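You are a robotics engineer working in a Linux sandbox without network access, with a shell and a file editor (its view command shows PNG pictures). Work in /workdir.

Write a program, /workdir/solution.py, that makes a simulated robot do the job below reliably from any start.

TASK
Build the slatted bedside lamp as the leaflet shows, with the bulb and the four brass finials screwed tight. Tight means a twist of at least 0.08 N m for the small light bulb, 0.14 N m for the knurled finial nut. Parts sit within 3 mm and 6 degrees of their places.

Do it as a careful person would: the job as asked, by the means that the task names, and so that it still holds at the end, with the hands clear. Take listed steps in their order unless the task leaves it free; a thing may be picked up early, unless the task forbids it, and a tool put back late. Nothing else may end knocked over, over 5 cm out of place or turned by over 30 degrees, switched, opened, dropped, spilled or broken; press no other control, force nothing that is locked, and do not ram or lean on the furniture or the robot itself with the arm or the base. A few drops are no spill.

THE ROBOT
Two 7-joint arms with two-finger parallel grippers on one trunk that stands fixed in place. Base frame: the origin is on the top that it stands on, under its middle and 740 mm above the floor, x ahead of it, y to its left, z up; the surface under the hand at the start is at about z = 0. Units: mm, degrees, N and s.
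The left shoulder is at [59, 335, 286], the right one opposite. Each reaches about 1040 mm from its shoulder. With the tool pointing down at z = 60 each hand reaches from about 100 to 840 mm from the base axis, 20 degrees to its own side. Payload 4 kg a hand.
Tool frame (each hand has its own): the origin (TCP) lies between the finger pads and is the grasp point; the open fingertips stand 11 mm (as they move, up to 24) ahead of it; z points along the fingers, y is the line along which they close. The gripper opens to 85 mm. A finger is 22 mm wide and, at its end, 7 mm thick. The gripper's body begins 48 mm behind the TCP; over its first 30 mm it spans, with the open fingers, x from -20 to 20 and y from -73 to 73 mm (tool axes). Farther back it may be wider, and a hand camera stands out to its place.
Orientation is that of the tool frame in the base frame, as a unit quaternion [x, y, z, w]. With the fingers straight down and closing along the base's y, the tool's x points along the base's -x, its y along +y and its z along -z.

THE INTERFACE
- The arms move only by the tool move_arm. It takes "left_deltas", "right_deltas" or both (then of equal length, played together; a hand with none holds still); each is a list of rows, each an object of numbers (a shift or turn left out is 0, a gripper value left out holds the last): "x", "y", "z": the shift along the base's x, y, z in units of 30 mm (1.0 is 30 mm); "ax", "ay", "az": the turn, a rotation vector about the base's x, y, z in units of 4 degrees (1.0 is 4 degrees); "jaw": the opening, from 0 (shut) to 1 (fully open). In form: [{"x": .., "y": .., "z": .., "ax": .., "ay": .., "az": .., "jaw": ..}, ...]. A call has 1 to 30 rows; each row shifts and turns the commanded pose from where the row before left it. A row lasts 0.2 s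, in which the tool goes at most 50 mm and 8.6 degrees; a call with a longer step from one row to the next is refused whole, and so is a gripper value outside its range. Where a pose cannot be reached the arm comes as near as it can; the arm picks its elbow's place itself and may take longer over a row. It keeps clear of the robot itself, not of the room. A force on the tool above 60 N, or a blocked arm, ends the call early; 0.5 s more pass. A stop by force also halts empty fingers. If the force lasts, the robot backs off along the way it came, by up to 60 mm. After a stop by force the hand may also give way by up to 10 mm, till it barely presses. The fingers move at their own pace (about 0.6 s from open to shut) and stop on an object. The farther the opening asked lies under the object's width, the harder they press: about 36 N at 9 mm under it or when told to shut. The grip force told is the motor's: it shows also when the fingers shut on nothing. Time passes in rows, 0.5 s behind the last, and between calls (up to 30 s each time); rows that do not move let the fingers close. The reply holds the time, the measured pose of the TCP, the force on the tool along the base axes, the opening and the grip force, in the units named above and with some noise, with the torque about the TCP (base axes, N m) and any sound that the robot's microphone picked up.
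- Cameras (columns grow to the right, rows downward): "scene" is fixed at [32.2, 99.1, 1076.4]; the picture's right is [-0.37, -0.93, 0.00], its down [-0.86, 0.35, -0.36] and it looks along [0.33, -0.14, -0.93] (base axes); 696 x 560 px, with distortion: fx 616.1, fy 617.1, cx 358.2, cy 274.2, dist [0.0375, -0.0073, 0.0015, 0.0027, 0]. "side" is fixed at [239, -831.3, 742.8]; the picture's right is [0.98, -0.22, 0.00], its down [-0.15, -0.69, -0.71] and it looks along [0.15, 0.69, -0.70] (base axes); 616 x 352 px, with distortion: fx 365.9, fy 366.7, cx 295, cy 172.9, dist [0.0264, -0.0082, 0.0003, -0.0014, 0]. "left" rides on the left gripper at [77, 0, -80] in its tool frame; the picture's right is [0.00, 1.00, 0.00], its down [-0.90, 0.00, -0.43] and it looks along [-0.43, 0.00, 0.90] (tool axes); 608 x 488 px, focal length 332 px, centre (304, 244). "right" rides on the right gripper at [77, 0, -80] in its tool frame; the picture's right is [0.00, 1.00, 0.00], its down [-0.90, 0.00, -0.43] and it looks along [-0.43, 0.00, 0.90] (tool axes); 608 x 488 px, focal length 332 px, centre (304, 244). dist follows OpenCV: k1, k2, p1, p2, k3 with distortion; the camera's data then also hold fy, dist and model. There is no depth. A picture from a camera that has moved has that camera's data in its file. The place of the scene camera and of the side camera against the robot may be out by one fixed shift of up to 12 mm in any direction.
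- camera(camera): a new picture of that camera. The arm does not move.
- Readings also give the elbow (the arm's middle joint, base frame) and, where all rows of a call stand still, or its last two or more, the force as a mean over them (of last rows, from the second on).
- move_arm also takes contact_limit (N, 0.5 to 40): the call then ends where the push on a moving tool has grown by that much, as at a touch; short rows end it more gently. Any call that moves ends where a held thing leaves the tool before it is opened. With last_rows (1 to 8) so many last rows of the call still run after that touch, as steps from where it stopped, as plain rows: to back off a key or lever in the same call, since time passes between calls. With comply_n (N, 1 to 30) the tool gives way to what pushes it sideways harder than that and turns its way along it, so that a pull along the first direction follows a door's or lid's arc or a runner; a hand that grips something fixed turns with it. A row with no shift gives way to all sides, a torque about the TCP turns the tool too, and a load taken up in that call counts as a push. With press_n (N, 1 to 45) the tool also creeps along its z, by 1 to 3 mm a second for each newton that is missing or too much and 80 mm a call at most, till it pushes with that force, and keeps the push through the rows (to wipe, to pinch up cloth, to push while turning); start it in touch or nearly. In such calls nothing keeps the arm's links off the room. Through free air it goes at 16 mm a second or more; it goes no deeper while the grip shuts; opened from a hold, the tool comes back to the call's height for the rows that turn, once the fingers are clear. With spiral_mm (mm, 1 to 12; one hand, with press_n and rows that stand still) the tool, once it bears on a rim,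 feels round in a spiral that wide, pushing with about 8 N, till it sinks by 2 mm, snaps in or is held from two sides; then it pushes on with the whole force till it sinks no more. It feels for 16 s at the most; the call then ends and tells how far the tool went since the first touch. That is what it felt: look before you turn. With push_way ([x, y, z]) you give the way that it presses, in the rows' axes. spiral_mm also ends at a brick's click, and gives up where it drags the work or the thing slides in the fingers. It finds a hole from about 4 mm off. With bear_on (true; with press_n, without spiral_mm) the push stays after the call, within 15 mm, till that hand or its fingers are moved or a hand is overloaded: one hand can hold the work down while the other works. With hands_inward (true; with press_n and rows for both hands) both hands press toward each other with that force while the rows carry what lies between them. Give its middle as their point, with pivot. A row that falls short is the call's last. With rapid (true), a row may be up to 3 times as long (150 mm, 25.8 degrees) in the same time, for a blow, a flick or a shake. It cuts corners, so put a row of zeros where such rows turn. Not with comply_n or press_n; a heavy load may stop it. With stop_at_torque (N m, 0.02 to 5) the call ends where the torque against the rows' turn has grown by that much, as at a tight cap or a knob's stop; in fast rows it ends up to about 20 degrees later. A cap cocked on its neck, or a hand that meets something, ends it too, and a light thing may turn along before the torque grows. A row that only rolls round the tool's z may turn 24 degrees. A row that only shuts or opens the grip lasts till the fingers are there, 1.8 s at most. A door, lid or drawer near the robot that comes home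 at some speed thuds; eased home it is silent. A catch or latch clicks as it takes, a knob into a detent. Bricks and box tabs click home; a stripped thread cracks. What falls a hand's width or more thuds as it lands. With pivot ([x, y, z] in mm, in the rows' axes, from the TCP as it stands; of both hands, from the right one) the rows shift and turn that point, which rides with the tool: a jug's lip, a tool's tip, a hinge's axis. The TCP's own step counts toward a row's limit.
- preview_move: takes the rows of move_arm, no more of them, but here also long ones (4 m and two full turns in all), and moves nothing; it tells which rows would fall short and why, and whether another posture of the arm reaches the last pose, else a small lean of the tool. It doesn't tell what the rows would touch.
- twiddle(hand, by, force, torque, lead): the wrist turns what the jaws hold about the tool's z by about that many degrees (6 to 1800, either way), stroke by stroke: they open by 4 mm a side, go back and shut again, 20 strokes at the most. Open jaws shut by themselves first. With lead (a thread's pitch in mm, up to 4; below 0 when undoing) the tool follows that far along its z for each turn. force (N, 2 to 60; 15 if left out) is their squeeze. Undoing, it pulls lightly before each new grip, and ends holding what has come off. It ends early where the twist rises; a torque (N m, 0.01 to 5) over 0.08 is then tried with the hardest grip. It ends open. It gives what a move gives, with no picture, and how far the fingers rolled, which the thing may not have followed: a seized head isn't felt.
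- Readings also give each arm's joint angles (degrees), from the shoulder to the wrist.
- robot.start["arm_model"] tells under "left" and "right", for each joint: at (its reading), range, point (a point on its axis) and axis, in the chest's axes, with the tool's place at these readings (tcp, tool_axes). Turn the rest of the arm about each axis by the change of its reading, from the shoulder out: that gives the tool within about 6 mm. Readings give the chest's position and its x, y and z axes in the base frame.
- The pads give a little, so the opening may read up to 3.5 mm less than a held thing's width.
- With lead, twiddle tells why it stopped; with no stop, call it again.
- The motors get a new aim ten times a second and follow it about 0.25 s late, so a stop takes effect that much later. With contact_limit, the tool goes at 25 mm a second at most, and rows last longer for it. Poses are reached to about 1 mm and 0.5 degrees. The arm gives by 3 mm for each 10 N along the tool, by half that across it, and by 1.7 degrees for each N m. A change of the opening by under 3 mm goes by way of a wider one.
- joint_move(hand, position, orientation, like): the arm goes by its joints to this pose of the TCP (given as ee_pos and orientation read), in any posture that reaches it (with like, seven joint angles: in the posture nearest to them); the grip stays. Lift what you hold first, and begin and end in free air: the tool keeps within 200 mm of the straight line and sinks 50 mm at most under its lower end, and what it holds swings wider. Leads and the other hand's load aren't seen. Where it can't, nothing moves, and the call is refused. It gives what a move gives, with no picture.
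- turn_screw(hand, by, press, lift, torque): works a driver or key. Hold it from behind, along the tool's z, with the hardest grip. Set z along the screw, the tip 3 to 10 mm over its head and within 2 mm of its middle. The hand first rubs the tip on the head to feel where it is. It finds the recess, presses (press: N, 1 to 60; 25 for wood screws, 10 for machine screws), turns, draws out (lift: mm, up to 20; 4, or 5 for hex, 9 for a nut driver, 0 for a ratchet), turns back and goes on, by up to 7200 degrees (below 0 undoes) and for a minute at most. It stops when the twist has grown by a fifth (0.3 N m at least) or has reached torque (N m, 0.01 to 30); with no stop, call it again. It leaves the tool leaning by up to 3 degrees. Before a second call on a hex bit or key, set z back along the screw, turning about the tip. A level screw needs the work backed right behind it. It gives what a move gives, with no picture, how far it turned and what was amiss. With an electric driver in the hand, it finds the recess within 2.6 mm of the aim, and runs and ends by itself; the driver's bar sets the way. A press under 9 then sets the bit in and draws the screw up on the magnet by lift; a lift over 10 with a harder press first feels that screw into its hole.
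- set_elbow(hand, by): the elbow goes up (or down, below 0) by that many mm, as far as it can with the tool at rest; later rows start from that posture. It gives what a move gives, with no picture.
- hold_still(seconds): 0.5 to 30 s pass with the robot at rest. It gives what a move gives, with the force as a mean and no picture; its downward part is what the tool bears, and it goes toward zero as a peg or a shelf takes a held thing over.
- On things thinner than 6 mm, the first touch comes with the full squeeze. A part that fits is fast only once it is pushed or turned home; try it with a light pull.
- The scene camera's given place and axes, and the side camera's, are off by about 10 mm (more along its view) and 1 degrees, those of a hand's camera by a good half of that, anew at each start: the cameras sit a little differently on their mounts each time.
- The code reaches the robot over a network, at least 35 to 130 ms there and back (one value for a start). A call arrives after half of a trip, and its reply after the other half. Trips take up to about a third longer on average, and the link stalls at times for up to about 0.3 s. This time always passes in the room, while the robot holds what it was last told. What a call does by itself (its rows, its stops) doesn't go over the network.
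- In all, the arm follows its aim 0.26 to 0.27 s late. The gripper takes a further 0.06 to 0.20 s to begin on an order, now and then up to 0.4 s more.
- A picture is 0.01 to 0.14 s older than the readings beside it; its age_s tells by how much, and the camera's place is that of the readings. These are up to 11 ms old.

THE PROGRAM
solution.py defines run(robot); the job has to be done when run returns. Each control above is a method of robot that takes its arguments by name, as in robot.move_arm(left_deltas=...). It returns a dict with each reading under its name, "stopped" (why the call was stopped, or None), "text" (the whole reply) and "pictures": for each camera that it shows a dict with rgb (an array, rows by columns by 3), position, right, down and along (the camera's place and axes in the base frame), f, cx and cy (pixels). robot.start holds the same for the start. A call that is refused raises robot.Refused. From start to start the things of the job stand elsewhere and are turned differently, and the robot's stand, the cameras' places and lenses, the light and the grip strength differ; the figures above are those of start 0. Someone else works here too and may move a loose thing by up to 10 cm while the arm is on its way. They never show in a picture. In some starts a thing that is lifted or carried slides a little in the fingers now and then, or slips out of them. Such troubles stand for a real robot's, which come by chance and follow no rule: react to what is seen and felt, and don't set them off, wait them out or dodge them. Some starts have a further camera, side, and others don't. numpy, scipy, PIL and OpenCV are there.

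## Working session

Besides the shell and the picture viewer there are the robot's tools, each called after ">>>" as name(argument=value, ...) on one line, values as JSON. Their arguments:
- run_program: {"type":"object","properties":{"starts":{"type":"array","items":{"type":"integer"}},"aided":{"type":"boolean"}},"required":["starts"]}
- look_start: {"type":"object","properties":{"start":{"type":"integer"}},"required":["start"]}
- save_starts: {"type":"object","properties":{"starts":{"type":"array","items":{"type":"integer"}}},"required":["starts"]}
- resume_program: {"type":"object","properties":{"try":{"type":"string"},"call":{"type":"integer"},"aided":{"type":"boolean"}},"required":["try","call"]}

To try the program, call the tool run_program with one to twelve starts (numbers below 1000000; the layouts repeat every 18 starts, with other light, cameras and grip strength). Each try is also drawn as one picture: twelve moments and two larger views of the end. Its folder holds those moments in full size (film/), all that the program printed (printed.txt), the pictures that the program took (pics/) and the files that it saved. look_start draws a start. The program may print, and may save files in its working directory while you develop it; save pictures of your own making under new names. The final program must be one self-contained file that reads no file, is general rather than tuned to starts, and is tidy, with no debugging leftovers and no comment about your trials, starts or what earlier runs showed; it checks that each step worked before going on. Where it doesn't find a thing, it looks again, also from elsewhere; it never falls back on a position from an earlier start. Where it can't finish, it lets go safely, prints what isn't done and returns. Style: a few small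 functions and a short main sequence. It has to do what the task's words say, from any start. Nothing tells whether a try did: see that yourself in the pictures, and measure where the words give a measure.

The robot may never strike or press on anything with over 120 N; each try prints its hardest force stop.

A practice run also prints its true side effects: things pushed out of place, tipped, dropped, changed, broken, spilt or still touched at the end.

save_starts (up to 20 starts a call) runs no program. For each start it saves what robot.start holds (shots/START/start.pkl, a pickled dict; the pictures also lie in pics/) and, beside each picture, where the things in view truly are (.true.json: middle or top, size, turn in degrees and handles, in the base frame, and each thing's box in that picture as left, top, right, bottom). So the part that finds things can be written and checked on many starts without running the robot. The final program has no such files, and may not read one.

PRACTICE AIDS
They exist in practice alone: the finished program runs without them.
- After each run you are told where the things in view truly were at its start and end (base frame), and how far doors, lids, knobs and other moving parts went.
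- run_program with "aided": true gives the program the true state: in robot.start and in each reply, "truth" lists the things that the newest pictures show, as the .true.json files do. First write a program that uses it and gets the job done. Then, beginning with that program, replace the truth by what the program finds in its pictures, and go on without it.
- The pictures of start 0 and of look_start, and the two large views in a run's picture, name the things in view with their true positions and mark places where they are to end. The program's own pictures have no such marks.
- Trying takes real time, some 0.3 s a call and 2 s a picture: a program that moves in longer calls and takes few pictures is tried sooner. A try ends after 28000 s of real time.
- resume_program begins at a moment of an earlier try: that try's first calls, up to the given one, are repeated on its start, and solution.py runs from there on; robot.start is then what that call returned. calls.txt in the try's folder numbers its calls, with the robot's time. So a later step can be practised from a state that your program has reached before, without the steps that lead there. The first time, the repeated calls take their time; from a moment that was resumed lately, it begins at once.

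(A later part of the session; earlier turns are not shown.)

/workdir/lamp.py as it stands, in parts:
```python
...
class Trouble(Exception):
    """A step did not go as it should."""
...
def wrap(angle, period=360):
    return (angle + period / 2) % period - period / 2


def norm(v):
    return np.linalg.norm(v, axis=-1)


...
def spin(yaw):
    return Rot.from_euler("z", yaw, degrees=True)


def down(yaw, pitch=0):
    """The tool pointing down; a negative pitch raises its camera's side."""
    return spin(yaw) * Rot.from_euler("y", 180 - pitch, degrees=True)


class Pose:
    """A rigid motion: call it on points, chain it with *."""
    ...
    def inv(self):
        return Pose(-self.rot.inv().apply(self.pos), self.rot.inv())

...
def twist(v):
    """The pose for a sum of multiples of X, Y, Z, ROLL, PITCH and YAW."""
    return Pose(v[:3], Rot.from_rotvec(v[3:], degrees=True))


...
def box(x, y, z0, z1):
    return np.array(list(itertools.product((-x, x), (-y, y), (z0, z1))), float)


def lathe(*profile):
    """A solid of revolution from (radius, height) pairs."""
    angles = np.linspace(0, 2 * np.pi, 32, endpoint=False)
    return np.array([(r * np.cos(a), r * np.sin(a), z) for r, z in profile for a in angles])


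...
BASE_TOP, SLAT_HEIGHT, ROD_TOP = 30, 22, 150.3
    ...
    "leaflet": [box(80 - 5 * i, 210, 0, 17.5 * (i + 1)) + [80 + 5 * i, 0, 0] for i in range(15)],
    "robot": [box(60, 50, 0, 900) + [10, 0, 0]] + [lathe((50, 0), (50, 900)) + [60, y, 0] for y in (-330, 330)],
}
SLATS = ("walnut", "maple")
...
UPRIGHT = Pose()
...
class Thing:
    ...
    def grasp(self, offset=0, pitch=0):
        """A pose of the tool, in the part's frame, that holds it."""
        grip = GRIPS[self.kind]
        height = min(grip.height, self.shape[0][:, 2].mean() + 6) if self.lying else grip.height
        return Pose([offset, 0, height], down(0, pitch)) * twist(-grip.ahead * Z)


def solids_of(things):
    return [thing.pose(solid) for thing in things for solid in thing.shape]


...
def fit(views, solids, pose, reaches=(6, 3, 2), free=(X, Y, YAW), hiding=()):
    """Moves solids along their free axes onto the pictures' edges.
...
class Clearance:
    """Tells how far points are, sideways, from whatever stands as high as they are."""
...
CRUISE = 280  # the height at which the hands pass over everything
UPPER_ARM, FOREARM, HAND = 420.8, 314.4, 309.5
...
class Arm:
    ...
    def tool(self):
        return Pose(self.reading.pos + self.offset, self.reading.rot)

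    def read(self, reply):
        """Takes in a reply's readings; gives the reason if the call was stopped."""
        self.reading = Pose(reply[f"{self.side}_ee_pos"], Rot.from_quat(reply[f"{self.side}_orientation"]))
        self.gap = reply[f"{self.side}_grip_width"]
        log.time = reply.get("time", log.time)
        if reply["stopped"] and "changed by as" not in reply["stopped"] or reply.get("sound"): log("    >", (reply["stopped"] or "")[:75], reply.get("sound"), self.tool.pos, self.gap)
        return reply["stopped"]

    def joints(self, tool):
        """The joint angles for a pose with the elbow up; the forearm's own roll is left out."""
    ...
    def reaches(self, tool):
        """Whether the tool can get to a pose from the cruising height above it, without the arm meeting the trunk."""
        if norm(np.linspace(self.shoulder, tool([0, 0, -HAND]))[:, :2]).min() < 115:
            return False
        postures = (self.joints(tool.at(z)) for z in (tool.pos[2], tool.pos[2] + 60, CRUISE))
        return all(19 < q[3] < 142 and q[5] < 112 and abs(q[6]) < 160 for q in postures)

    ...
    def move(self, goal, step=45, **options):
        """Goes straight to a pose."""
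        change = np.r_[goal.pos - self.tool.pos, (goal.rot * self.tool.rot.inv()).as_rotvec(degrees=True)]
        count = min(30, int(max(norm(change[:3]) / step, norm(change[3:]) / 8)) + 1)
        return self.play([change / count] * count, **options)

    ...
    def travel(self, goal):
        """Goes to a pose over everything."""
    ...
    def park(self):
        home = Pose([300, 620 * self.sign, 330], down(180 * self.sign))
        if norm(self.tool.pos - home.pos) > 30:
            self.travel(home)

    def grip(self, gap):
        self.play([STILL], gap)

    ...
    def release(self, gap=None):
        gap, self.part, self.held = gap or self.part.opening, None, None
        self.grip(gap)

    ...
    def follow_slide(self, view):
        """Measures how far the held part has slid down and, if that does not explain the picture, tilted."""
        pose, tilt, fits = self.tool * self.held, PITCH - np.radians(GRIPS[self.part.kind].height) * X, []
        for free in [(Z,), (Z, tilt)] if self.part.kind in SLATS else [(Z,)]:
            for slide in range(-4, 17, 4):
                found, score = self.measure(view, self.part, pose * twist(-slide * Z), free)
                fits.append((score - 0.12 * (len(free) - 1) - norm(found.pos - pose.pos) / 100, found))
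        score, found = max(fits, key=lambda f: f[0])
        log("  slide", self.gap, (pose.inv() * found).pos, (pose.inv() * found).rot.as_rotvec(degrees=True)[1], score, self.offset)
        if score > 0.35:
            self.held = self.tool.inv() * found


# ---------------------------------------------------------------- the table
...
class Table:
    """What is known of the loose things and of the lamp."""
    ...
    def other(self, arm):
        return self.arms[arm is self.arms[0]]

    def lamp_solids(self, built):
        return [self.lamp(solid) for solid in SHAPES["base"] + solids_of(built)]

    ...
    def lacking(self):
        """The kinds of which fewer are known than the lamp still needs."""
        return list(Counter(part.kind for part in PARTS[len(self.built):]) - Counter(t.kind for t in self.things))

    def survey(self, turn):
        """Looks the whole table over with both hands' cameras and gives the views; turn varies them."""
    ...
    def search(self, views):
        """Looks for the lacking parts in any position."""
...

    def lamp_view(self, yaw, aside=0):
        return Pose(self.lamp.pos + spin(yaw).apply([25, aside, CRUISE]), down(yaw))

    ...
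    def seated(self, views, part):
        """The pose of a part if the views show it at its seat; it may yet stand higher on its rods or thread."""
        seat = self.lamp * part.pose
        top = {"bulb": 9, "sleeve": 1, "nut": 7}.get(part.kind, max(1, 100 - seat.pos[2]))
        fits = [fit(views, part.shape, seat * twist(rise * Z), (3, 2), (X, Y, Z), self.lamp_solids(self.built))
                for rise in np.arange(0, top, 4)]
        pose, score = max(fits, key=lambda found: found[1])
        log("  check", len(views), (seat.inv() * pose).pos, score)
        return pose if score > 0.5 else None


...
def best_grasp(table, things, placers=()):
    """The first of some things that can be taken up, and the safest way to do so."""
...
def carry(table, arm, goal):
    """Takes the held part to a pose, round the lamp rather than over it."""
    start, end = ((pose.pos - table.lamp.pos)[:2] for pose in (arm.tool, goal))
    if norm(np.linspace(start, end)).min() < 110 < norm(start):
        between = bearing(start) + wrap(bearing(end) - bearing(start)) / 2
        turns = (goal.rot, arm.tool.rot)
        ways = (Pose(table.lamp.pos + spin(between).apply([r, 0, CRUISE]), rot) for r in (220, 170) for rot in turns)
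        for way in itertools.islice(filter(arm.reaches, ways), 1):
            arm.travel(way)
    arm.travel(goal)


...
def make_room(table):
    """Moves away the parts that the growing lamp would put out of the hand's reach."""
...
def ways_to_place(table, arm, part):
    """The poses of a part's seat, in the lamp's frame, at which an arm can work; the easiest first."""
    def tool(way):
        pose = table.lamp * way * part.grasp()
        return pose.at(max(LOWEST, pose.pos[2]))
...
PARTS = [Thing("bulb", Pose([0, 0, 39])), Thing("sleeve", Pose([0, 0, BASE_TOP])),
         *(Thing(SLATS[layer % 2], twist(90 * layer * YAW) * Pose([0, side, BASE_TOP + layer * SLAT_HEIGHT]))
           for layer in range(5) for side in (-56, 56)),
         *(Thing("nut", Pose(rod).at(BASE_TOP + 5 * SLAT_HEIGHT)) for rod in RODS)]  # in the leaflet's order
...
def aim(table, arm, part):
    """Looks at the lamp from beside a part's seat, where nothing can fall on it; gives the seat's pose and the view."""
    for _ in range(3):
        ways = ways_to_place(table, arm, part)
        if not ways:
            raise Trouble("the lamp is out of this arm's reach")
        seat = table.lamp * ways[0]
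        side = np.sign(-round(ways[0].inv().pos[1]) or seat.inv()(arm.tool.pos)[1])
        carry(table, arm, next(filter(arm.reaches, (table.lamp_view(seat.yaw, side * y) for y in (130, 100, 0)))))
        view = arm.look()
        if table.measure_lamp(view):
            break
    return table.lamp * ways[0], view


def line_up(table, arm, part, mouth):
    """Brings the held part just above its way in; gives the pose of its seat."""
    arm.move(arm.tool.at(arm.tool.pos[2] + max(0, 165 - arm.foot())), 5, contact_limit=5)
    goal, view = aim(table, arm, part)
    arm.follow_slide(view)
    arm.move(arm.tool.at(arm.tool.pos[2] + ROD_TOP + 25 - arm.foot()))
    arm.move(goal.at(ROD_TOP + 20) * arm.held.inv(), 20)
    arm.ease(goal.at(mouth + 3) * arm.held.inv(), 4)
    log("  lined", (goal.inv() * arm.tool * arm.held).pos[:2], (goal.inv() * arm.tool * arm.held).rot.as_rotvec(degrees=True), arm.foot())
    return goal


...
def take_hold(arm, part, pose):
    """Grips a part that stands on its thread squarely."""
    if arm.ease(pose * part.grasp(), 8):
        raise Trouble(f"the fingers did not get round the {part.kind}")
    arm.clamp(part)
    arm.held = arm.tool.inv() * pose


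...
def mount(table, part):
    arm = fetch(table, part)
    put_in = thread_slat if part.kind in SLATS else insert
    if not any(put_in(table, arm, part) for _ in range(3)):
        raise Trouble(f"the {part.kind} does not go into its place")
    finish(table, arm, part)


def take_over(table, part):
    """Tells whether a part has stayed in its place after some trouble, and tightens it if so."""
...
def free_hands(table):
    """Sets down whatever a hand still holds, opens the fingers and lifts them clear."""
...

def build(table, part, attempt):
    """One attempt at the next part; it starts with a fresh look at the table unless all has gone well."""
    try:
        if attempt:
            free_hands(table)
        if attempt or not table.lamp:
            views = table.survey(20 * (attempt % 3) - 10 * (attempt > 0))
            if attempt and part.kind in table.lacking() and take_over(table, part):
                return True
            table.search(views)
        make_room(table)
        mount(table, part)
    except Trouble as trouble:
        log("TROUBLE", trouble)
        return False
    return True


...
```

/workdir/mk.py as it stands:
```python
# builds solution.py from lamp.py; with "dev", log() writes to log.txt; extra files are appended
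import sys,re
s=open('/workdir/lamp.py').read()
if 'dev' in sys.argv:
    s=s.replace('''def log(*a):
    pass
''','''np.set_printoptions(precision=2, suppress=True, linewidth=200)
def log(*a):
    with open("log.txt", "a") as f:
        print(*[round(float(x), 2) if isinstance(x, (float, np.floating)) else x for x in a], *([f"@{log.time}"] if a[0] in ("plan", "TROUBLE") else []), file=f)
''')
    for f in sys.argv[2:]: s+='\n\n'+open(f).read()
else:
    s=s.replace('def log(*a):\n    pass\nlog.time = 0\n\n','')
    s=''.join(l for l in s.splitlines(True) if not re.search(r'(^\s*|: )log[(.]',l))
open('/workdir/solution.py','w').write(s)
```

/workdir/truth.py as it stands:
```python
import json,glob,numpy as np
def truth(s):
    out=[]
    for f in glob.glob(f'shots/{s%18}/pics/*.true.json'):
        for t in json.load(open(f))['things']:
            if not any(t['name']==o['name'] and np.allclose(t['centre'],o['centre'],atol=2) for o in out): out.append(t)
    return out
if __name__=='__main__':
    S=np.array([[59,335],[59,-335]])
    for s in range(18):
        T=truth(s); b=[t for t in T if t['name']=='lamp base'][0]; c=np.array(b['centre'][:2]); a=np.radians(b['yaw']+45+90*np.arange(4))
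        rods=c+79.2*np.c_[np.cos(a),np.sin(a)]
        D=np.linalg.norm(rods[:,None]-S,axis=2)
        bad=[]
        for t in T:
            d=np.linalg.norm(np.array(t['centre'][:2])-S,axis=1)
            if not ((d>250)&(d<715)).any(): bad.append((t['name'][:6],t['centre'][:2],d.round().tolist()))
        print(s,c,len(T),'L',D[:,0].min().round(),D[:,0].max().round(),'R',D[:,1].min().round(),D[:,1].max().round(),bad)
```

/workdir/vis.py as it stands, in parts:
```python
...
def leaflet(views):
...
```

```bash
cd /workdir && cat > probe_pole.py <<'EOF'
def run(robot):
    table = Table(robot)
    for arm in table.arms:
        table.other(arm).park()
        arm.travel(Pose([300, 100 * arm.sign, 300], down(180)))
        first = True
        for x, y in ((117, -7), (90, 0), (100, 60), (100, -60), (150, 0), (60, 110), (60, -110)):
            out = []
            for yaw, pitch in ((0, 0), (90, 0), (180, 0), (270, 0), (0, -30), (0, 30), (180, 30), (180, -30)):
                goal = Pose([x, y, 30], down(yaw, pitch))
                q = arm.joints(goal)
                rel = wrap(yaw - arm.tool.yaw)
                rows, at = [], arm.tool
                for g in (goal.at(CRUISE), goal.at(150), goal):
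                    ch = np.r_[g.pos - at.pos, (g.rot * at.rot.inv()).as_rotvec(degrees=True)]
                    rows.append(dict(zip(("x", "y", "z", "ax", "ay", "az"), np.divide(ch, [30, 30, 30, 4, 4, 4]).tolist())))
                    at = g
                r = robot.preview_move(**{f"{arm.side}_deltas": rows})
                d = norm(np.linspace(arm.shoulder, goal([0, 0, -HAND]))[:, :2]).min()
                log(arm.side, x, y, yaw, pitch, arm.reaches(goal), round(d), q.round()[[3, 5, 6]], r["text"][:230].replace("\n", " "))
EOF
python mk.py dev probe_pole.py
```

```text
(no output)
```

>>> run_program(starts=[303])

```text
start 303: the program ran to its end; ended at 37 s after 116 calls; force stops 0; side effects: none; picture: runs/035_start303/film.png
truly, at the start (base frame, mm): lamp base middle [352.0, -87.0, 75.0], turned 4.0 degrees; frosted sleeve middle [413.0, -378.0, 52.0], turned -59.0 degrees; walnut slat middle [395.0, 195.0, 11.0], turned 176.0 degrees; walnut slat middle [423.0, 360.0, 11.0], turned -169.0 degrees; maple slat middle [575.0, -345.0, 11.0], turned -159.0 degrees; maple slat middle [272.0, -290.0, 11.0], turned -162.0 degrees; walnut slat middle [269.0, 290.0, 11.0], turned -166.0 degrees; walnut slat middle [535.0, -78.0, 11.0], turned 175.0 degrees; maple slat middle [177.0, -27.0, 11.0], turned 81.0 degrees; maple slat middle [193.0, -411.0, 11.0], turned 2.0 degrees; walnut slat middle [348.0, 146.0, 11.0], turned 7.0 degrees; walnut slat middle [319.0, 66.0, 11.0], turned -17.0 degrees; small light bulb middle [570.0, -236.0, 39.0], turned 91.0 degrees; knurled finial nut middle [520.0, 238.0, 11.0], turned 72.0 degrees; knurled finial nut middle [190.0, 230.0, 11.0], turned 89.0 degrees; knurled finial nut middle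 [520.0, 65.0, 11.0], turned -148.0 degrees
truly, at the end (base frame, mm): lamp base middle [352.0, -87.0, 75.0], turned 4.0 degrees; frosted sleeve middle [413.0, -378.0, 52.0], turned -59.0 degrees; walnut slat middle [395.0, 195.0, 11.0], turned 176.0 degrees; walnut slat middle [423.0, 360.0, 11.0], turned -169.0 degrees; maple slat middle [575.0, -345.0, 11.0], turned -159.0 degrees; maple slat middle [272.0, -290.0, 11.0], turned -162.0 degrees; walnut slat middle [269.0, 290.0, 11.0], turned -166.0 degrees; walnut slat middle [535.0, -78.0, 11.0], turned 175.0 degrees; maple slat middle [177.0, -27.0, 11.0], turned 81.0 degrees; maple slat middle [193.0, -411.0, 11.0], turned 2.0 degrees; walnut slat middle [348.0, 146.0, 11.0], turned 7.0 degrees; walnut slat middle [319.0, 66.0, 11.0], turned -17.0 degrees; small light bulb middle [570.0, -236.0, 39.0], turned 91.0 degrees; knurled finial nut middle [520.0, 238.0, 11.0], turned 72.0 degrees; knurled finial nut middle [190.0, 230.0, 11.0], turned 89.0 degrees; knurled finial nut middle [520.0, 65.0, 11.0], turned -148.0 degrees
```

```bash
cd /workdir && cut -c1-300 runs/035_start303/log.txt | head -12; echo; wc -l runs/035_start303/log.txt
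```

```text
left 117 -7 0 0 False 114 [125.  21. 100.] every row is in reach
left 117 -7 90 0 False 114 [125.  21.  10.] every row is in reach
left 117 -7 180 0 False 114 [125.  21. -80.] every row is in reach
left 117 -7 270 0 False 114 [ 125.   21. -170.] every row is in reach
left 117 -7 0 -30 True 227 [115.  45. 154.] every row is in reach
left 117 -7 0 30 False 35 [124.  36.  24.] left hand would fall short: row 2, 3 (row 2: the arm would meet the robot's body; short by 86.0 mm and 0.0 degrees; no clear posture reaches the last pose from here; it does with the tool turned by [0.0, 30.0, 0.0] degrees about t
left 117 -7 180 30 True 227 [115.  45. -26.] every row is in reach
left 117 -7 180 -30 False 35 [ 124.   36. -156.] left hand would fall short: row 2, 3 (row 2: the arm would meet the robot's body; short by 96.0 mm and 0.0 degrees; no clear posture reaches the last pose from here; it does with the tool turned by [-9.0, 11.0, -5.0] degrees about
left 90 0 0 0 False 90 [127.  19.  95.] left hand would fall short: row 3 (row 3: the arm would meet the robot's body; short by 69.0 mm and 0.0 degrees; no clear posture reaches the last pose from here; it does with the tool turned by [-11.0, 11.0, 0.0] degrees about th
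left 90 0 90 0 False 90 [127.  19.   5.] left hand would fall short: row 3 (row 3: the arm would meet the robot's body; short by 59.0 mm and 0.0 degrees; no clear posture reaches the last pose from here)
left 90 0 180 0 False 90 [127.  19. -85.] every row is in reach
left 90 0 270 0 False 90 [ 127.   19. -175.] left hand would fall short: row 3 (row 3: the arm would meet the robot's body; short by 59.0 mm and 0.0 degrees; no clear posture reaches the last pose from here)

112 runs/035_start303/log.txt
```

```bash
cd /workdir && sed -E 's/every row is in reach/OK/; s/(left|right) hand would fall short: //; s/the arm would meet the robot.s body/BODY/; s/; no clear.*//' runs/035_start303/log.txt | cut -c1-130
```

```text
left 117 -7 0 0 False 114 [125.  21. 100.] OK
left 117 -7 90 0 False 114 [125.  21.  10.] OK
left 117 -7 180 0 False 114 [125.  21. -80.] OK
left 117 -7 270 0 False 114 [ 125.   21. -170.] OK
left 117 -7 0 -30 True 227 [115.  45. 154.] OK
left 117 -7 0 30 False 35 [124.  36.  24.] row 2, 3 (row 2: BODY; short by 86.0 mm and 0.0 degrees
left 117 -7 180 30 True 227 [115.  45. -26.] OK
left 117 -7 180 -30 False 35 [ 124.   36. -156.] row 2, 3 (row 2: BODY; short by 96.0 mm and 0.0 degrees
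left 90 0 0 0 False 90 [127.  19.  95.] row 3 (row 3: BODY; short by 69.0 mm and 0.0 degrees
left 90 0 90 0 False 90 [127.  19.   5.] row 3 (row 3: BODY; short by 59.0 mm and 0.0 degrees
left 90 0 180 0 False 90 [127.  19. -85.] OK
left 90 0 270 0 False 90 [ 127.   19. -175.] row 3 (row 3: BODY; short by 59.0 mm and 0.0 degrees
left 90 0 0 -30 True 214 [119.  42. 156.] OK
left 90 0 0 30 False 61 [124.  37.  23.] row 1, 2, 3 (row 1: BODY; short by 18.0 mm and 15.0 degrees
left 90 0 180 30 True 214 [119.  42. -24.] OK
left 90 0 180 -30 False 61 [ 124.   37. -157.] row 1, 2, 3 (row 1: BODY; short by 15.0 mm and 2.0 degrees
left 100 60 0 0 True 117 [138.  12.  98.] OK
left 100 60 90 0 True 117 [138.  12.   8.] OK
left 100 60 180 0 True 117 [138.  12. -82.] OK
left 100 60 270 0 False 117 [ 138.   12. -172.] OK
left 100 60 0 -30 False 242 [128.  38. 164.] OK
left 100 60 0 30 False 81 [135.  33.  10.] row 2, 3 (row 2: BODY; short by 42.0 mm and 0.0 degrees
left 100 60 180 30 True 242 [128.  38. -16.] OK
left 100 60 180 -30 False 81 [ 135.   33. -170.] OK
left 100 -60 0 0 False 93 [116.  27.  96.] OK
left 100 -60 90 0 False 93 [116.  27.   6.] OK
left 100 -60 180 0 False 93 [116.  27. -84.] OK
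left 100 -60 270 0 False 93 [ 116.   27. -174.] OK
left 100 -60 0 -30 True 202 [108.  47. 147.] OK
left 100 -60 0 30 False 36 [114.  42.  33.] row 2, 3 (row 2: BODY; short by 66.0 mm and 0.0 degrees
left 100 -60 180 30 True 202 [108.  47. -33.] OK
left 100 -60 180 -30 False 36 [ 114.   42. -147.] row 2, 3 (row 2: BODY; short by 62.0 mm and 0.0 degrees
left 150 0 0 0 True 145 [125.  21. 105.] OK
left 150 0 90 0 True 145 [125.  21.  15.] OK
left 150 0 180 0 True 145 [125.  21. -75.] OK
left 150 0 270 0 False 145 [ 125.   21. -165.] OK
left 150 0 0 -30 True 246 [113.  47. 155.] OK
left 150 0 0 30 False 5 [127.  34.  22.] row 3 (row 3: BODY; short by 49.0 mm and 0.0 degrees
left 150 0 180 30 True 246 [113.  47. -25.] OK
left 150 0 180 -30 False 5 [ 127.   34. -158.] row 3 (row 3: BODY; short by 40.0 mm and 0.0 degrees
left 60 110 0 0 False 125 [147.   4.  90.] row 3 (row 3: joint 4 at its end (1 is at the shoulder); short by 11.0 mm and 0.0 degre
left 60 110 90 0 False 125 [147.   4.   0.] row 3 (row 3: joint 4 at its end (1 is at the shoulder); short by 21.0 mm and 0.0 degr
left 60 110 180 0 False 125 [147.   4. -90.] row 3 (row 3: joint 4 at its end (1 is at the shoulder); short by 21.0 mm and 0.0 deg
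left 60 110 270 0 False 125 [ 147.    4. -180.] row 3 (row 3: joint 4 at its end (1 is at the shoulder); short by 37.0 mm and 0.0 
left 60 110 0 -30 False 239 [139.  31. 178.] OK
left 60 110 0 30 True 145 [140.  31.   2.] OK
left 60 110 180 30 True 239 [139.  31.  -2.] OK
left 60 110 180 -30 False 145 [ 140.   31. -178.] OK
left 60 -110 0 0 False 60 [106.  33.  90.] OK
left 60 -110 90 0 False 60 [106.  33.   0.] OK
left 60 -110 180 0 False 60 [106.  33. -90.] OK
left 60 -110 270 0 False 60 [ 106.   33. -180.] OK
left 60 -110 0 -30 True 166 [102.  49. 140.] OK
left 60 -110 0 30 False 54 [102.  48.  40.] OK
left 60 -110 180 30 True 166 [102.  49. -40.] OK
left 60 -110 180 -30 False 54 [ 102.   48. -140.] OK
right 117 -7 0 0 True 116 [128.  19. 100.] row 1, 2, 3 (row 1: BODY; short by 22.0 mm and 20.0 degrees; another posture of the arm
right 117 -7 90 0 False 116 [ 128.   19. -170.] OK
right 117 -7 180 0 True 116 [128.  19. -80.] OK
right 117 -7 270 0 True 116 [128.  19.  10.] OK
right 117 -7 0 -30 True 232 [118.  43. 156.] OK
right 117 -7 0 30 False 38 [127.  35.  21.] row 1, 2, 3 (row 1: BODY; short by 18.0 mm and 17.0 degrees
right 117 -7 180 30 True 232 [118.  43. -24.] OK
right 117 -7 180 -30 False 38 [ 127.   35. -159.] row 2, 3 (row 2: BODY; short by 62.0 mm and 0.0 degrees
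right 90 0 0 0 False 90 [127.  19.  95.] row 1, 2, 3 (row 1: BODY; short by 26.0 mm and 20.0 degrees
right 90 0 90 0 False 90 [ 127.   19. -175.] row 3 (row 3: BODY; short by 50.0 mm and 0.0 degrees
right 90 0 180 0 False 90 [127.  19. -85.] OK
right 90 0 270 0 False 90 [127.  19.   5.] row 3 (row 3: BODY; short by 55.0 mm and 0.0 degrees
right 90 0 0 -30 True 214 [119.  42. 156.] OK
right 90 0 0 30 False 61 [124.  37.  23.] row 1, 2, 3 (row 1: BODY; short by 24.0 mm and 19.0 degrees
right 90 0 180 30 True 214 [119.  42. -24.] OK
right 90 0 180 -30 False 61 [ 124.   37. -157.] row 1, 2, 3 (row 1: BODY; short by 14.0 mm and 2.0 degrees
right 100 60 0 0 False 93 [116.  27.  96.] row 1, 2, 3 (row 1: BODY; short by 44.0 mm and 31.0 degrees; another posture of the arm
right 100 60 90 0 False 93 [ 116.   27. -174.] OK
right 100 60 180 0 False 93 [116.  27. -84.] OK
right 100 60 270 0 False 93 [116.  27.   6.] OK
right 100 60 0 -30 True 202 [108.  47. 147.] OK
right 100 60 0 30 False 36 [114.  42.  33.] row 1, 2, 3 (row 1: BODY; short by 44.0 mm and 32.0 degrees
right 100 60 180 30 True 202 [108.  47. -33.] OK
right 100 60 180 -30 False 36 [ 114.   42. -147.] row 2, 3 (row 2: BODY; short by 63.0 mm and 0.0 degrees
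right 100 -60 0 0 True 117 [138.  12.  98.] row 1, 2, 3 (row 1: BODY; short by 9.0 mm and 8.0 degrees; another posture of the arm 
right 100 -60 90 0 False 117 [ 138.   12. -172.] OK
right 100 -60 180 0 True 117 [138.  12. -82.] OK
right 100 -60 270 0 True 117 [138.  12.   8.] OK
right 100 -60 0 -30 False 242 [128.  38. 164.] OK
right 100 -60 0 30 False 81 [135.  33.  10.] row 2, 3 (row 2: BODY; short by 47.0 mm and 0.0 degrees
right 100 -60 180 30 True 242 [128.  38. -16.] OK
right 100 -60 180 -30 False 81 [ 135.   33. -170.] OK
right 150 0 0 0 True 145 [125.  21. 105.] row 1, 2, 3 (row 1: BODY; short by 19.0 mm and 20.0 degrees; another posture of the arm 
right 150 0 90 0 False 145 [ 125.   21. -165.] OK
right 150 0 180 0 True 145 [125.  21. -75.] OK
right 150 0 270 0 True 145 [125.  21.  15.] OK
right 150 0 0 -30 True 246 [113.  47. 155.] OK
right 150 0 0 30 False 5 [127.  34.  22.] row 1, 2, 3 (row 1: BODY; short by 17.0 mm and 18.0 degrees
right 150 0 180 30 True 246 [113.  47. -25.] OK
right 150 0 180 -30 False 5 [ 127.   34. -158.] row 3 (row 3: BODY; short by 50.0 mm and 0.0 degrees
right 60 110 0 0 False 60 [106.  33.  90.] row 1, 2, 3 (row 1: BODY; short by 70.0 mm and 39.0 degrees; another posture of the arm
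right 60 110 90 0 False 60 [ 106.   33. -180.] OK
right 60 110 180 0 False 60 [106.  33. -90.] OK
right 60 110 270 0 False 60 [106.  33.   0.] OK
right 60 110 0 -30 True 166 [102.  49. 140.] OK
right 60 110 0 30 False 54 [102.  48.  40.] row 1, 2, 3 (row 1: BODY; short by 77.0 mm and 43.0 degrees; another posture of the ar
right 60 110 180 30 True 166 [102.  49. -40.] OK
right 60 110 180 -30 False 54 [ 102.   48. -140.] OK
right 60 -110 0 0 False 125 [147.   4.  90.] row 3 (row 3: joint 4, 7 at its end (1 is at the shoulder); short by 21.0 mm and 1.0 
right 60 -110 90 0 False 125 [ 147.    4. -180.] row 3 (row 3: joint 4 at its end (1 is at the shoulder); short by 11.0 mm and 0.0
right 60 -110 180 0 False 125 [147.   4. -90.] row 3 (row 3: joint 4 at its end (1 is at the shoulder); short by 21.0 mm and 0.0 d
right 60 -110 270 0 False 125 [147.   4.   0.] row 3 (row 3: joint 4 at its end (1 is at the shoulder); short by 11.0 mm and 0.0 d
right 60 -110 0 -30 False 239 [139.  31. 178.] OK
right 60 -110 0 30 True 145 [140.  31.   2.] row 2, 3 (row 2: joint 6, 7 at its end (1 is at the shoulder); short by 7.0 mm and 0.
right 60 -110 180 30 True 239 [139.  31.  -2.] OK
right 60 -110 180 -30 False 145 [ 140.   31. -178.] OK
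```

```bash
cd /workdir && cp lamp.py lamp_v5.py && python - <<'EOF'
s=open('lamp.py').read()
def rep(a,b,n=1):
    global s
    assert s.count(a)==n,(s.count(a),a)
    s=s.replace(a,b)
rep('''    "robot": [box(60, 50, 0, 900) + [10, 0, 0]] + [lathe((50, 0), (50, 900)) + [60, y, 0] for y in (-330, 330)],
''','''    "robot": [lathe((55, 0), (55, 30)), box(30, 32, 0, 90) + [30, 0, 0],
              *(lathe((50, 0), (50, 900)) + column for column in ([0, 0, 0], [60, 330, 0], [60, -330, 0]))],
''')
rep('''        """Whether the tool can get to a pose from the cruising height above it, without the arm meeting the trunk."""
        if norm(np.linspace(self.shoulder, tool([0, 0, -HAND]))[:, :2]).min() < 115:
            return False
''','''        """Whether the tool can get to a pose from the cruising height, without the arm meeting the trunk."""
        from_trunk = norm(np.linspace(self.shoulder, tool([0, 0, -HAND]))[:, :2])
        if from_trunk.min() < 75 or from_trunk[-1] < 105:
            return False
''')
rep('''        """Measures how far the held part has slid down and, if that does not explain the picture, tilted."""
''','''        """Measures how far the held part has slid down or tilted; gives how well that explains the picture."""
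''')
rep('''        if score > 0.35:
            self.held = self.tool.inv() * found
''','''        if score > 0.35:
            self.held = self.tool.inv() * found
        return score
''')
rep('''    def lamp_view(self, yaw, aside=0):
''','''    def passable(self, arm, tool):
        """Whether an arm can hold a part at a pose, well clear of the robot and the leaflet."""
        return arm.reaches(tool) and Clearance(solids_of(self.fixed))(tool.at(180).pos[None]) > 100

    def lamp_view(self, yaw, aside=0):
''')
rep('''        fits = [fit(views, part.shape, seat * twist(rise * Z), (3, 2), (X, Y, Z), self.lamp_solids(self.built))''',
    '''        fits = [fit(views, part.shape, seat * twist(rise * Z), (4, 3, 2), (X, Y, Z), self.lamp_solids(self.built))''')
rep('''        return pose if score > 0.5 else None''','''        return pose if score > 0.38 else None''')
rep('''        for way in itertools.islice(filter(arm.reaches, ways), 1):
            arm.travel(way)
''','''        way = next((way for way in ways if table.passable(arm, way)), None)
        if way:
            arm.travel(way)
''')
rep('''        carry(table, arm, next(filter(arm.reaches, (table.lamp_view(seat.yaw, side * y) for y in (130, 100, 0)))))
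''','''        beside = (table.lamp_view(seat.yaw, side * y) for y in (130, 100))
        carry(table, arm, next((tool for tool in beside if table.passable(arm, tool)), table.lamp_view(seat.yaw)))
''')
rep('''    arm.follow_slide(view)
    arm.move(arm.tool.at(arm.tool.pos[2] + ROD_TOP''','''    if arm.follow_slide(view) < 0.62 and part.kind in SLATS:
        raise Trouble("the slat has shifted in the fingers")
    arm.move(arm.tool.at(arm.tool.pos[2] + ROD_TOP''')
i=s.index('def build(table, part, attempt):')
s=s[:i]+'''def attempt(table, part, number):
    """One go at the next part; it starts with a fresh look at the table unless all has gone well."""
    if number:
        free_hands(table)
    if number or not table.lamp:
        views = table.survey(20 * (number % 3) - 10 * (number > 0))
        if number and part.kind in table.lacking() and take_over(table, part):
            return
        table.search(views)
    make_room(table)
    mount(table, part)


def withdraw(table, _):
    """Leaves the hands empty and clear of everything."""
    free_hands(table)
    for arm in table.arms:
        arm.park()


def persist(step, *arguments):
    """Tries a step till it works, telling it the number of the try; gives the last trouble if it never does."""
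    for number in range(7):
        try:
            return step(*arguments, number)
        except Trouble as trouble:
            log("TROUBLE", trouble)
            reason = str(trouble)
    return reason


def run(robot):
    table = Table(robot)
    for part in PARTS:
        reason = persist(attempt, table, part)
        if reason:
            print(f"Stopped, as {reason}. Not mounted:", ", ".join(p.kind for p in PARTS[len(table.built):]))
            break
        table.built.append(part)
    if persist(withdraw, table):
        print("The hands could not be taken clear.")
'''
open('lamp.py','w').write(s)
EOF
cat > t41.py <<'EOF'
from t9 import *
last=[]
lamp.log=lambda *a:last.append(a); lamp.log.time=0
for x,y,yaw in [(117,-7,84),(117,-7,0),(100,0,90),(90,0,90),(140,0,0),(110,60,45),(110,-60,135),(100,100,90),(130,-200,90),(150,-330,90),(150,330,90),(180,-330,0),(130,250,60),(130,-420,120)]:
    T=table(15); T.things=[t for t in T.things if t.kind=='block']; T.built=PARTS[:9]
    out=[]
    for kind,part in (('maple',PARTS[9]),('nut',PARTS[14]),('bulb',PARTS[0]),('sleeve',PARTS[1])):
        th=Thing(kind,Pose([x,y,0],spin(yaw)),quality=1); T.things=T.things[:1]+[th]
        pl=[a for a in T.arms if ways_to_place(T,a,part)]
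        try:
            best_grasp(T,[th],pl); a=last[-1]; out.append(f'{a[1]} {a[3][0]} {"D" if a[5] else "-"} c{a[6]} t{a[-2]} m{a[-1]:.0f}')
        except Trouble as e: out.append(kind+' !!')
    print(x,y,yaw,' | '.join(out),flush=True)
EOF
timeout 500 python t41.py
```

```text
117 -7 84 maple r - c110 t15 m12 | nut !! | bulb l D c12 t0 m17 | sleeve l D c12 t0 m17
117 -7 0 maple r D c12 t0 m29 | nut r D c33 t0 m9 | bulb l D c12 t0 m17 | sleeve l D c12 t0 m17
100 0 90 maple l - c119 t30 m16 | nut !! | bulb l - c134 t40 m9 | sleeve l - c83 t15 m28
90 0 90 maple l - c132 t30 m10 | nut !! | bulb !! | sleeve l - c87 t15 m17
140 0 0 maple l D c9 t0 m32 | nut l D c33 t0 m9 | bulb r D c8 t0 m28 | sleeve l D c8 t0 m28
110 60 45 maple r D c12 t0 m18 | nut r D c35 t0 m8 | bulb l D c9 t0 m25 | sleeve l D c8 t0 m25
110 -60 135 maple l D c12 t0 m18 | nut l D c35 t0 m8 | bulb r D c9 t0 m25 | sleeve r D c8 t0 m25
100 100 90 maple r D c8 t0 m25 | nut r D c32 t0 m9 | bulb r D c8 t0 m29 | sleeve l D c8 t0 m25
130 -200 90 maple l D c70 t0 m6 | nut l D c67 t0 m6 | bulb l D c10 t0 m29 | sleeve l D c9 t0 m26
150 -330 90 maple r - c124 t40 m22 | nut !! | bulb r - c107 t40 m22 | sleeve l - c94 t15 m14
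150 330 90 maple l - c124 t40 m22 | nut !! | bulb l - c107 t40 m22 | sleeve r - c94 t15 m14
180 -330 0 maple r - c96 t30 m56 | nut r - c120 t30 m9 | bulb l - c91 t15 m17 | sleeve l - c87 t15 m42
130 250 60 maple r - c93 t0 m17 | nut r - c160 t30 m6 | bulb r D c39 t0 m8 | sleeve r D c38 t0 m8
130 -420 120 maple r - c96 t30 m50 | nut r - c122 t30 m8 | bulb r - c96 t30 m23 | sleeve r - c95 t30 m53
```

```bash
cd /workdir && ls runs/034_start304; for d in runs/034_start3*; do echo -n "$d "; grep -m1 "^grain" $d/log.txt | tr '\n' ' '; grep -m1 "^survey" $d/log.txt | cut -c1-60; done; python - <<'EOF'
from truth import truth
for s in range(300,312):
    print(s,[(t['centre'][:2],t['yaw']) for t in truth(s%18) if t['name']=='lamp base'])
EOF
```

```text
calls.txt
film
film.png
log.txt
pics
printed.txt
solution.py
runs/034_start300 grain 1.68 2.76 survey [ 268.92 -140.04    0.  ] 89.84 17 []
runs/034_start301 grain 2.7 1.64 survey [358.91 -43.58   0.  ] -250.87 17 []
runs/034_start302 grain 2.65 1.77 survey [382.79  39.6    0.  ] -187.82 17 []
runs/034_start303 grain 1.56 2.39 survey [351.84 -87.89   0.  ] 4.27 17 []
runs/034_start304 grain 1.81 2.92 survey [ 378.45 -194.63    0.  ] 42.95 17 []
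runs/034_start305 grain 2.91 1.83 survey [ 357.27 -283.18    0.  ] -181.11 17 []
runs/034_start306 grain 1.83 2.86 survey [ 299.32 -107.79    0.  ] 88.93 17 []
runs/034_start307 grain 2.51 1.62 survey [350.58  71.13   0.  ] -194.43 17 []
runs/034_start308 grain 3.03 1.74 survey [ 330.29 -100.55    0.  ] 89.95 17 []
runs/034_start309 grain 1.85 2.79 survey [ 280.98 -148.2     0.  ] 10.44 17 []
runs/034_start310 grain 1.8 2.89 survey [350.87 -92.7    0.  ] 84.22 17 []
runs/034_start311 grain 3.18 1.89 survey [365.34 -16.53   0.  ] -261.74 17 []
300 [([268.0, -140.0], 90.0)]
301 [([359.0, -43.0], -71.0)]
302 [([382.0, 40.0], 172.0)]
303 [([352.0, -87.0], 4.0)]
304 [([379.0, -194.0], 43.0)]
305 [([358.0, -283.0], -1.0)]
306 [([299.0, -106.0], -91.0)]
307 [([350.0, 71.0], -14.0)]
308 [([330.0, -100.0], -90.0)]
309 [([280.0, -148.0], 10.0)]
310 [([351.0, -92.0], -96.0)]
311 [([366.0, -18.0], -82.0)]
```

```bash
cd /workdir && sed -i 's/T.things=T.things\[:1\]+\[th\]/T.things=[th]/' t41.py && timeout 500 python t41.py; tail -3 runs/034_start304/calls.txt; tail -12 runs/034_start304/log.txt
```

```text
117 -7 84 maple r - c110 t15 m12 | nut l D c13 t0 m17 | bulb l D c12 t0 m17 | sleeve l D c12 t0 m17
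117 -7 0 maple r D c12 t0 m29 | nut r D c13 t0 m17 | bulb l D c12 t0 m17 | sleeve l D c12 t0 m17
100 0 90 maple l - c119 t30 m16 | nut l - c84 t15 m23 | bulb l - c85 t15 m20 | sleeve l - c83 t15 m28
90 0 90 maple l - c132 t30 m10 | nut l - c90 t15 m14 | bulb l - c95 t15 m11 | sleeve l - c87 t15 m17
140 0 0 maple l D c9 t0 m32 | nut l D c8 t0 m26 | bulb r D c8 t0 m28 | sleeve l D c8 t0 m28
110 60 45 maple r D c12 t0 m18 | nut r D c11 t0 m19 | bulb l D c9 t0 m25 | sleeve l D c8 t0 m25
110 -60 135 maple l D c12 t0 m18 | nut l D c11 t0 m19 | bulb r D c9 t0 m25 | sleeve r D c8 t0 m25
100 100 90 maple r D c8 t0 m25 | nut r D c8 t0 m29 | bulb r D c8 t0 m29 | sleeve l D c8 t0 m25
130 -200 90 maple l D c70 t0 m6 | nut l D c10 t0 m29 | bulb l D c10 t0 m29 | sleeve l D c9 t0 m26
150 -330 90 maple r - c124 t40 m22 | nut l - c94 t15 m14 | bulb l - c105 t15 m10 | sleeve l - c94 t15 m14
150 330 90 maple l - c124 t40 m22 | nut r - c94 t15 m14 | bulb r - c105 t15 m10 | sleeve r - c94 t15 m14
180 -330 0 maple r - c96 t30 m56 | nut l - c87 t15 m43 | bulb l - c87 t15 m38 | sleeve l - c87 t15 m42
130 250 60 maple r - c93 t0 m17 | nut r D c39 t0 m8 | bulb r D c39 t0 m8 | sleeve r D c38 t0 m8
130 -420 120 maple r - c96 t30 m50 | nut r - c96 t30 m37 | bulb r - c96 t30 m41 | sleeve r - c95 t30 m53
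747 1883.6 s move_arm
748 1885.0 s joint_move
749 1895.2 s joint_move
  lamp [ 378.05 -193.71] 43.48 0.82
  slide 21.5 [0.   0.   0.17] 0.0 1.0 [-0.22 -0.06  0.23]
  lined [ 0.27 -0.49] [ 0.14 -0.57  0.05] 153.71
  lower 142 146.0
  in [-0.73  0.57] -137
  pressed 146.01
  twiddle 960.0 144.5 33.6
  twiddle 900.0 141.9 32.3
    > the twist at the wrist rose to the torque asked for None [ 457.68 -196.66  169.63] 32.3
  twiddle 328.0 141.6 32.3
  lamp [ 378.68 -193.44] 43.33 0.79
  check 1 [ 2.57 -0.53 -5.82] 0.69
```

```bash
cd /workdir && grep -n "twiddle" runs/034_start304/calls.txt | head -4; cat > probe_torque.py <<'EOF'
def unscrew(arm, n=16):
    out = []
    z = arm.tool.rot.apply([0, 0, 1])
    for i in range(n):
        row = dict(zip(("ax", "ay", "az"), (-z * (0 if i == 0 else 1.5) / 4).tolist()))
        r = arm.robot.move_arm(**{f"{arm.side}_deltas": [row, {}, {}, {}, {}]})
        arm.read(r)
        out.append(r[f"{arm.side}_wrist_torque"][2])
    log("torque", np.array(out))

def run(robot):
    table = Table(robot)
    table.lamp = Pose([378.68, -193.44, 0], spin(43.33))
    table.fixed = [Thing("leaflet", Pose([800, 0, 0])), Thing("robot", UPRIGHT)]
    table.built = PARTS[:]
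    for part in PARTS[-4:]:
        arm = max(table.arms, key=lambda arm: len(ways_to_place(table, arm, part)))
        table.other(arm).park()
        goal = table.lamp * ways_to_place(table, arm, part)[0]
        arm.grip(part.opening)
        arm.travel(goal * part.grasp() * twist(-60 * Z))
        take_hold(arm, part, goal)
        arm.grip(0)
        unscrew(arm)
        arm.release()
        arm.move(arm.tool.at(CRUISE))
EOF
python mk.py dev probe_torque.py
```

```text
76:76 202.0 s twiddle
77:77 227.5 s twiddle
566:566 985.8 s twiddle
567:567 1045.2 s twiddle
```

>>> resume_program(try="034_start304", call=749)

```text
start 304: the program ran to its end; ended at 2061 s after 109 calls; force stops 0; side effects: none; picture: runs/036_start304/film.png
truly, at the start (base frame, mm): lamp base middle [379.0, -194.0, 75.0], turned 43.0 degrees; frosted sleeve middle [244.0, -558.0, 52.0], turned -151.0 degrees; walnut slat middle [253.0, 276.0, 11.0], turned 178.0 degrees; walnut slat middle [146.0, 133.0, 11.0], turned 147.0 degrees; maple slat middle [482.0, -537.0, 11.0], turned 2.0 degrees; maple slat middle [295.0, -422.0, 11.0], turned -16.0 degrees; walnut slat middle [424.0, 137.0, 11.0], turned 89.0 degrees; walnut slat middle [305.0, 103.0, 11.0], turned -24.0 degrees; maple slat middle [330.0, -345.0, 11.0], turned 3.0 degrees; maple slat middle [576.0, -263.0, 11.0], turned 106.0 degrees; walnut slat middle [364.0, 24.0, 11.0], turned 6.0 degrees; walnut slat middle [285.0, -45.0, 11.0], turned -178.0 degrees; small light bulb middle [537.0, -450.0, 39.0], turned 18.0 degrees; knurled finial nut middle [472.0, 126.0, 11.0], turned -10.0 degrees; knurled finial nut middle [341.0, 344.0, 11.0], turned 119.0 degrees; knurled finial nut middle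 [455.0, -36.0, 11.0], turned 162.0 degrees
truly, at the end (base frame, mm): lamp base middle [379.0, -194.0, 75.0], turned 43.0 degrees; frosted sleeve middle [379.0, -193.0, 82.0], turned -58.0 degrees; walnut slat middle [341.0, -152.0, 129.0], turned -137.0 degrees; walnut slat middle [417.0, -235.0, 129.0], turned 43.0 degrees; maple slat middle [420.0, -155.0, 107.0], turned -47.0 degrees; maple slat middle [339.0, -232.0, 107.0], turned -47.0 degrees; walnut slat middle [418.0, -235.0, 85.0], turned 43.0 degrees; walnut slat middle [341.0, -153.0, 85.0], turned -137.0 degrees; maple slat middle [420.0, -156.0, 63.0], turned -47.0 degrees; maple slat middle [339.0, -232.0, 63.0], turned 133.0 degrees; walnut slat middle [341.0, -153.0, 41.0], turned -137.0 degrees; walnut slat middle [417.0, -234.0, 41.0], turned -137.0 degrees; small light bulb middle [379.0, -194.0, 78.0], turned 76.0 degrees; knurled finial nut middle [300.0, -192.0, 151.0], turned -45.0 degrees; knurled finial nut middle [458.0, -196.0, 151.0], turned -5.0 degrees; knurled finial nut middle [381.0, -115.0, 151.0], turned 170.0 degrees
```

```bash
cd /workdir && cat runs/036_start304/log.txt; sed -n 70,84p runs/034_start304/calls.txt; grep -n -m6 -A4 "pressed" runs/034_start304/log.txt | head -8
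```

```text
torque [ 0.02 -0.04 -0.04 -0.05 -0.03 -0.01 -0.03 -0.03 -0.02 -0.01 -0.05 -0.02 -0.02 -0.04 -0.02 -0.01]
torque [ 0.    0.04 -0.04 -0.09 -0.02 -0.05 -0.01 -0.01 -0.03 -0.1  -0.03 -0.06 -0.02  0.04 -0.01  0.  ]
torque [ 0.01 -0.02 -0.03 -0.04  0.03 -0.07 -0.04 -0.06 -0.05 -0.05 -0.03 -0.05 -0.07 -0.01  0.   -0.12]
torque [ 0.12  0.03 -0.03 -0.03  0.01 -0.02 -0.01 -0.04  0.   -0.04 -0.01 -0.05 -0.03 -0.08 -0.04 -0.08]
70 128.7 s move_arm
71 129.8 s move_arm
72 130.8 s move_arm
73 131.6 s move_arm
74 133.8 s move_arm
75 135.0 s move_arm
76 202.0 s twiddle
77 227.5 s twiddle
78 228.5 s move_arm
79 230.1 s move_arm
80 231.0 s move_arm
81 231.8 s move_arm
82 231.8 s camera
83 233.6 s move_arm
84 239.4 s joint_move
15:  pressed 47.38
16-  twiddle 970.0 41.8 64.6
17-    > the twist at the wrist rose to the torque asked for None [ 379.07 -194.92   93.06] 65.0
18-  twiddle 95.0 41.3 65.0
19-  lamp [ 378.55 -194.62] 43.0 0.94
--
190:  pressed 145.67
191-  twiddle 960.0 143.2 33.8
```

```bash
cd /workdir && cat > probe_torque.py <<'EOF'
def turn(arm, step, n):
    out, yaws = [], []
    z = arm.tool.rot.apply([0, 0, 1]); y0 = arm.tool.yaw
    for i in range(n):
        row = dict(zip(("ax", "ay", "az"), (z * (0 if i == 0 else step) / 4).tolist()))
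        t = []
        r = arm.robot.move_arm(**{f"{arm.side}_deltas": [row]}); t.append(r[f"{arm.side}_wrist_torque"][2])
        if i == 1: log(r["text"])
        for k in range(7):
            r = arm.robot.move_arm(**{f"{arm.side}_deltas": [{}]}); t.append(r[f"{arm.side}_wrist_torque"][2])
        arm.read(r)
        out.append(np.mean(t)); yaws.append(wrap(arm.tool.yaw - y0))
        if abs(out[-1]) > 0.3: break
    log("step", step, arm.gap, "torque", np.array(out)); log("   yaw", np.array(yaws))

def run(robot):
    table = Table(robot)
    table.lamp = Pose([378.68, -193.44, 0], spin(43.33))
    table.fixed = [Thing("leaflet", Pose([800, 0, 0])), Thing("robot", UPRIGHT)]
    table.built = PARTS[:]
    for part, plan in zip(PARTS[-4:], ([(1.5, 14), (-1.5, 20)], [(-0.5, 16), (1.5, 20)], [(3, 14)])):
        arm = max(table.arms, key=lambda arm: len(ways_to_place(table, arm, part)))
        table.other(arm).park()
        goal = table.lamp * ways_to_place(table, arm, part)[0]
        arm.grip(part.opening)
        arm.travel(goal * part.grasp() * twist(-60 * Z))
        take_hold(arm, part, goal)
        arm.grip(0)
        for p in plan: turn(arm, *p)
        arm.release()
        arm.move(arm.tool.at(CRUISE))
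EOF
python mk.py dev probe_torque.py
```

```text
(no output)
```

>>> resume_program(try="034_start304", call=749)

```text
start 304: the program ran to its end; ended at 2481 s after 706 calls; force stops 0; side effects: none; picture: runs/037_start304/film.png
truly, at the start (base frame, mm): lamp base middle [379.0, -194.0, 75.0], turned 43.0 degrees; frosted sleeve middle [244.0, -558.0, 52.0], turned -151.0 degrees; walnut slat middle [253.0, 276.0, 11.0], turned 178.0 degrees; walnut slat middle [146.0, 133.0, 11.0], turned 147.0 degrees; maple slat middle [482.0, -537.0, 11.0], turned 2.0 degrees; maple slat middle [295.0, -422.0, 11.0], turned -16.0 degrees; walnut slat middle [424.0, 137.0, 11.0], turned 89.0 degrees; walnut slat middle [305.0, 103.0, 11.0], turned -24.0 degrees; maple slat middle [330.0, -345.0, 11.0], turned 3.0 degrees; maple slat middle [576.0, -263.0, 11.0], turned 106.0 degrees; walnut slat middle [364.0, 24.0, 11.0], turned 6.0 degrees; walnut slat middle [285.0, -45.0, 11.0], turned -178.0 degrees; small light bulb middle [537.0, -450.0, 39.0], turned 18.0 degrees; knurled finial nut middle [472.0, 126.0, 11.0], turned -10.0 degrees; knurled finial nut middle [341.0, 344.0, 11.0], turned 119.0 degrees; knurled finial nut middle [455.0, -36.0, 11.0], turned 162.0 degrees
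truly, at the end (base frame, mm): lamp base middle [379.0, -194.0, 75.0], turned 43.0 degrees; frosted sleeve middle [379.0, -193.0, 82.0], turned -58.0 degrees; walnut slat middle [341.0, -152.0, 129.0], turned -137.0 degrees; walnut slat middle [417.0, -235.0, 129.0], turned 43.0 degrees; maple slat middle [420.0, -155.0, 107.0], turned -47.0 degrees; maple slat middle [338.0, -232.0, 107.0], turned -47.0 degrees; walnut slat middle [417.0, -235.0, 85.0], turned 43.0 degrees; walnut slat middle [341.0, -153.0, 85.0], turned -137.0 degrees; maple slat middle [420.0, -156.0, 63.0], turned -47.0 degrees; maple slat middle [339.0, -232.0, 63.0], turned 133.0 degrees; walnut slat middle [341.0, -153.0, 41.0], turned -137.0 degrees; walnut slat middle [417.0, -234.0, 41.0], turned -137.0 degrees; small light bulb middle [379.0, -194.0, 78.0], turned 76.0 degrees; knurled finial nut middle [300.0, -191.0, 151.0], turned -74.0 degrees; knurled finial nut middle [458.0, -196.0, 151.0], turned -10.0 degrees; knurled finial nut middle [381.0, -115.0, 151.0], turned 160.0 degrees
```

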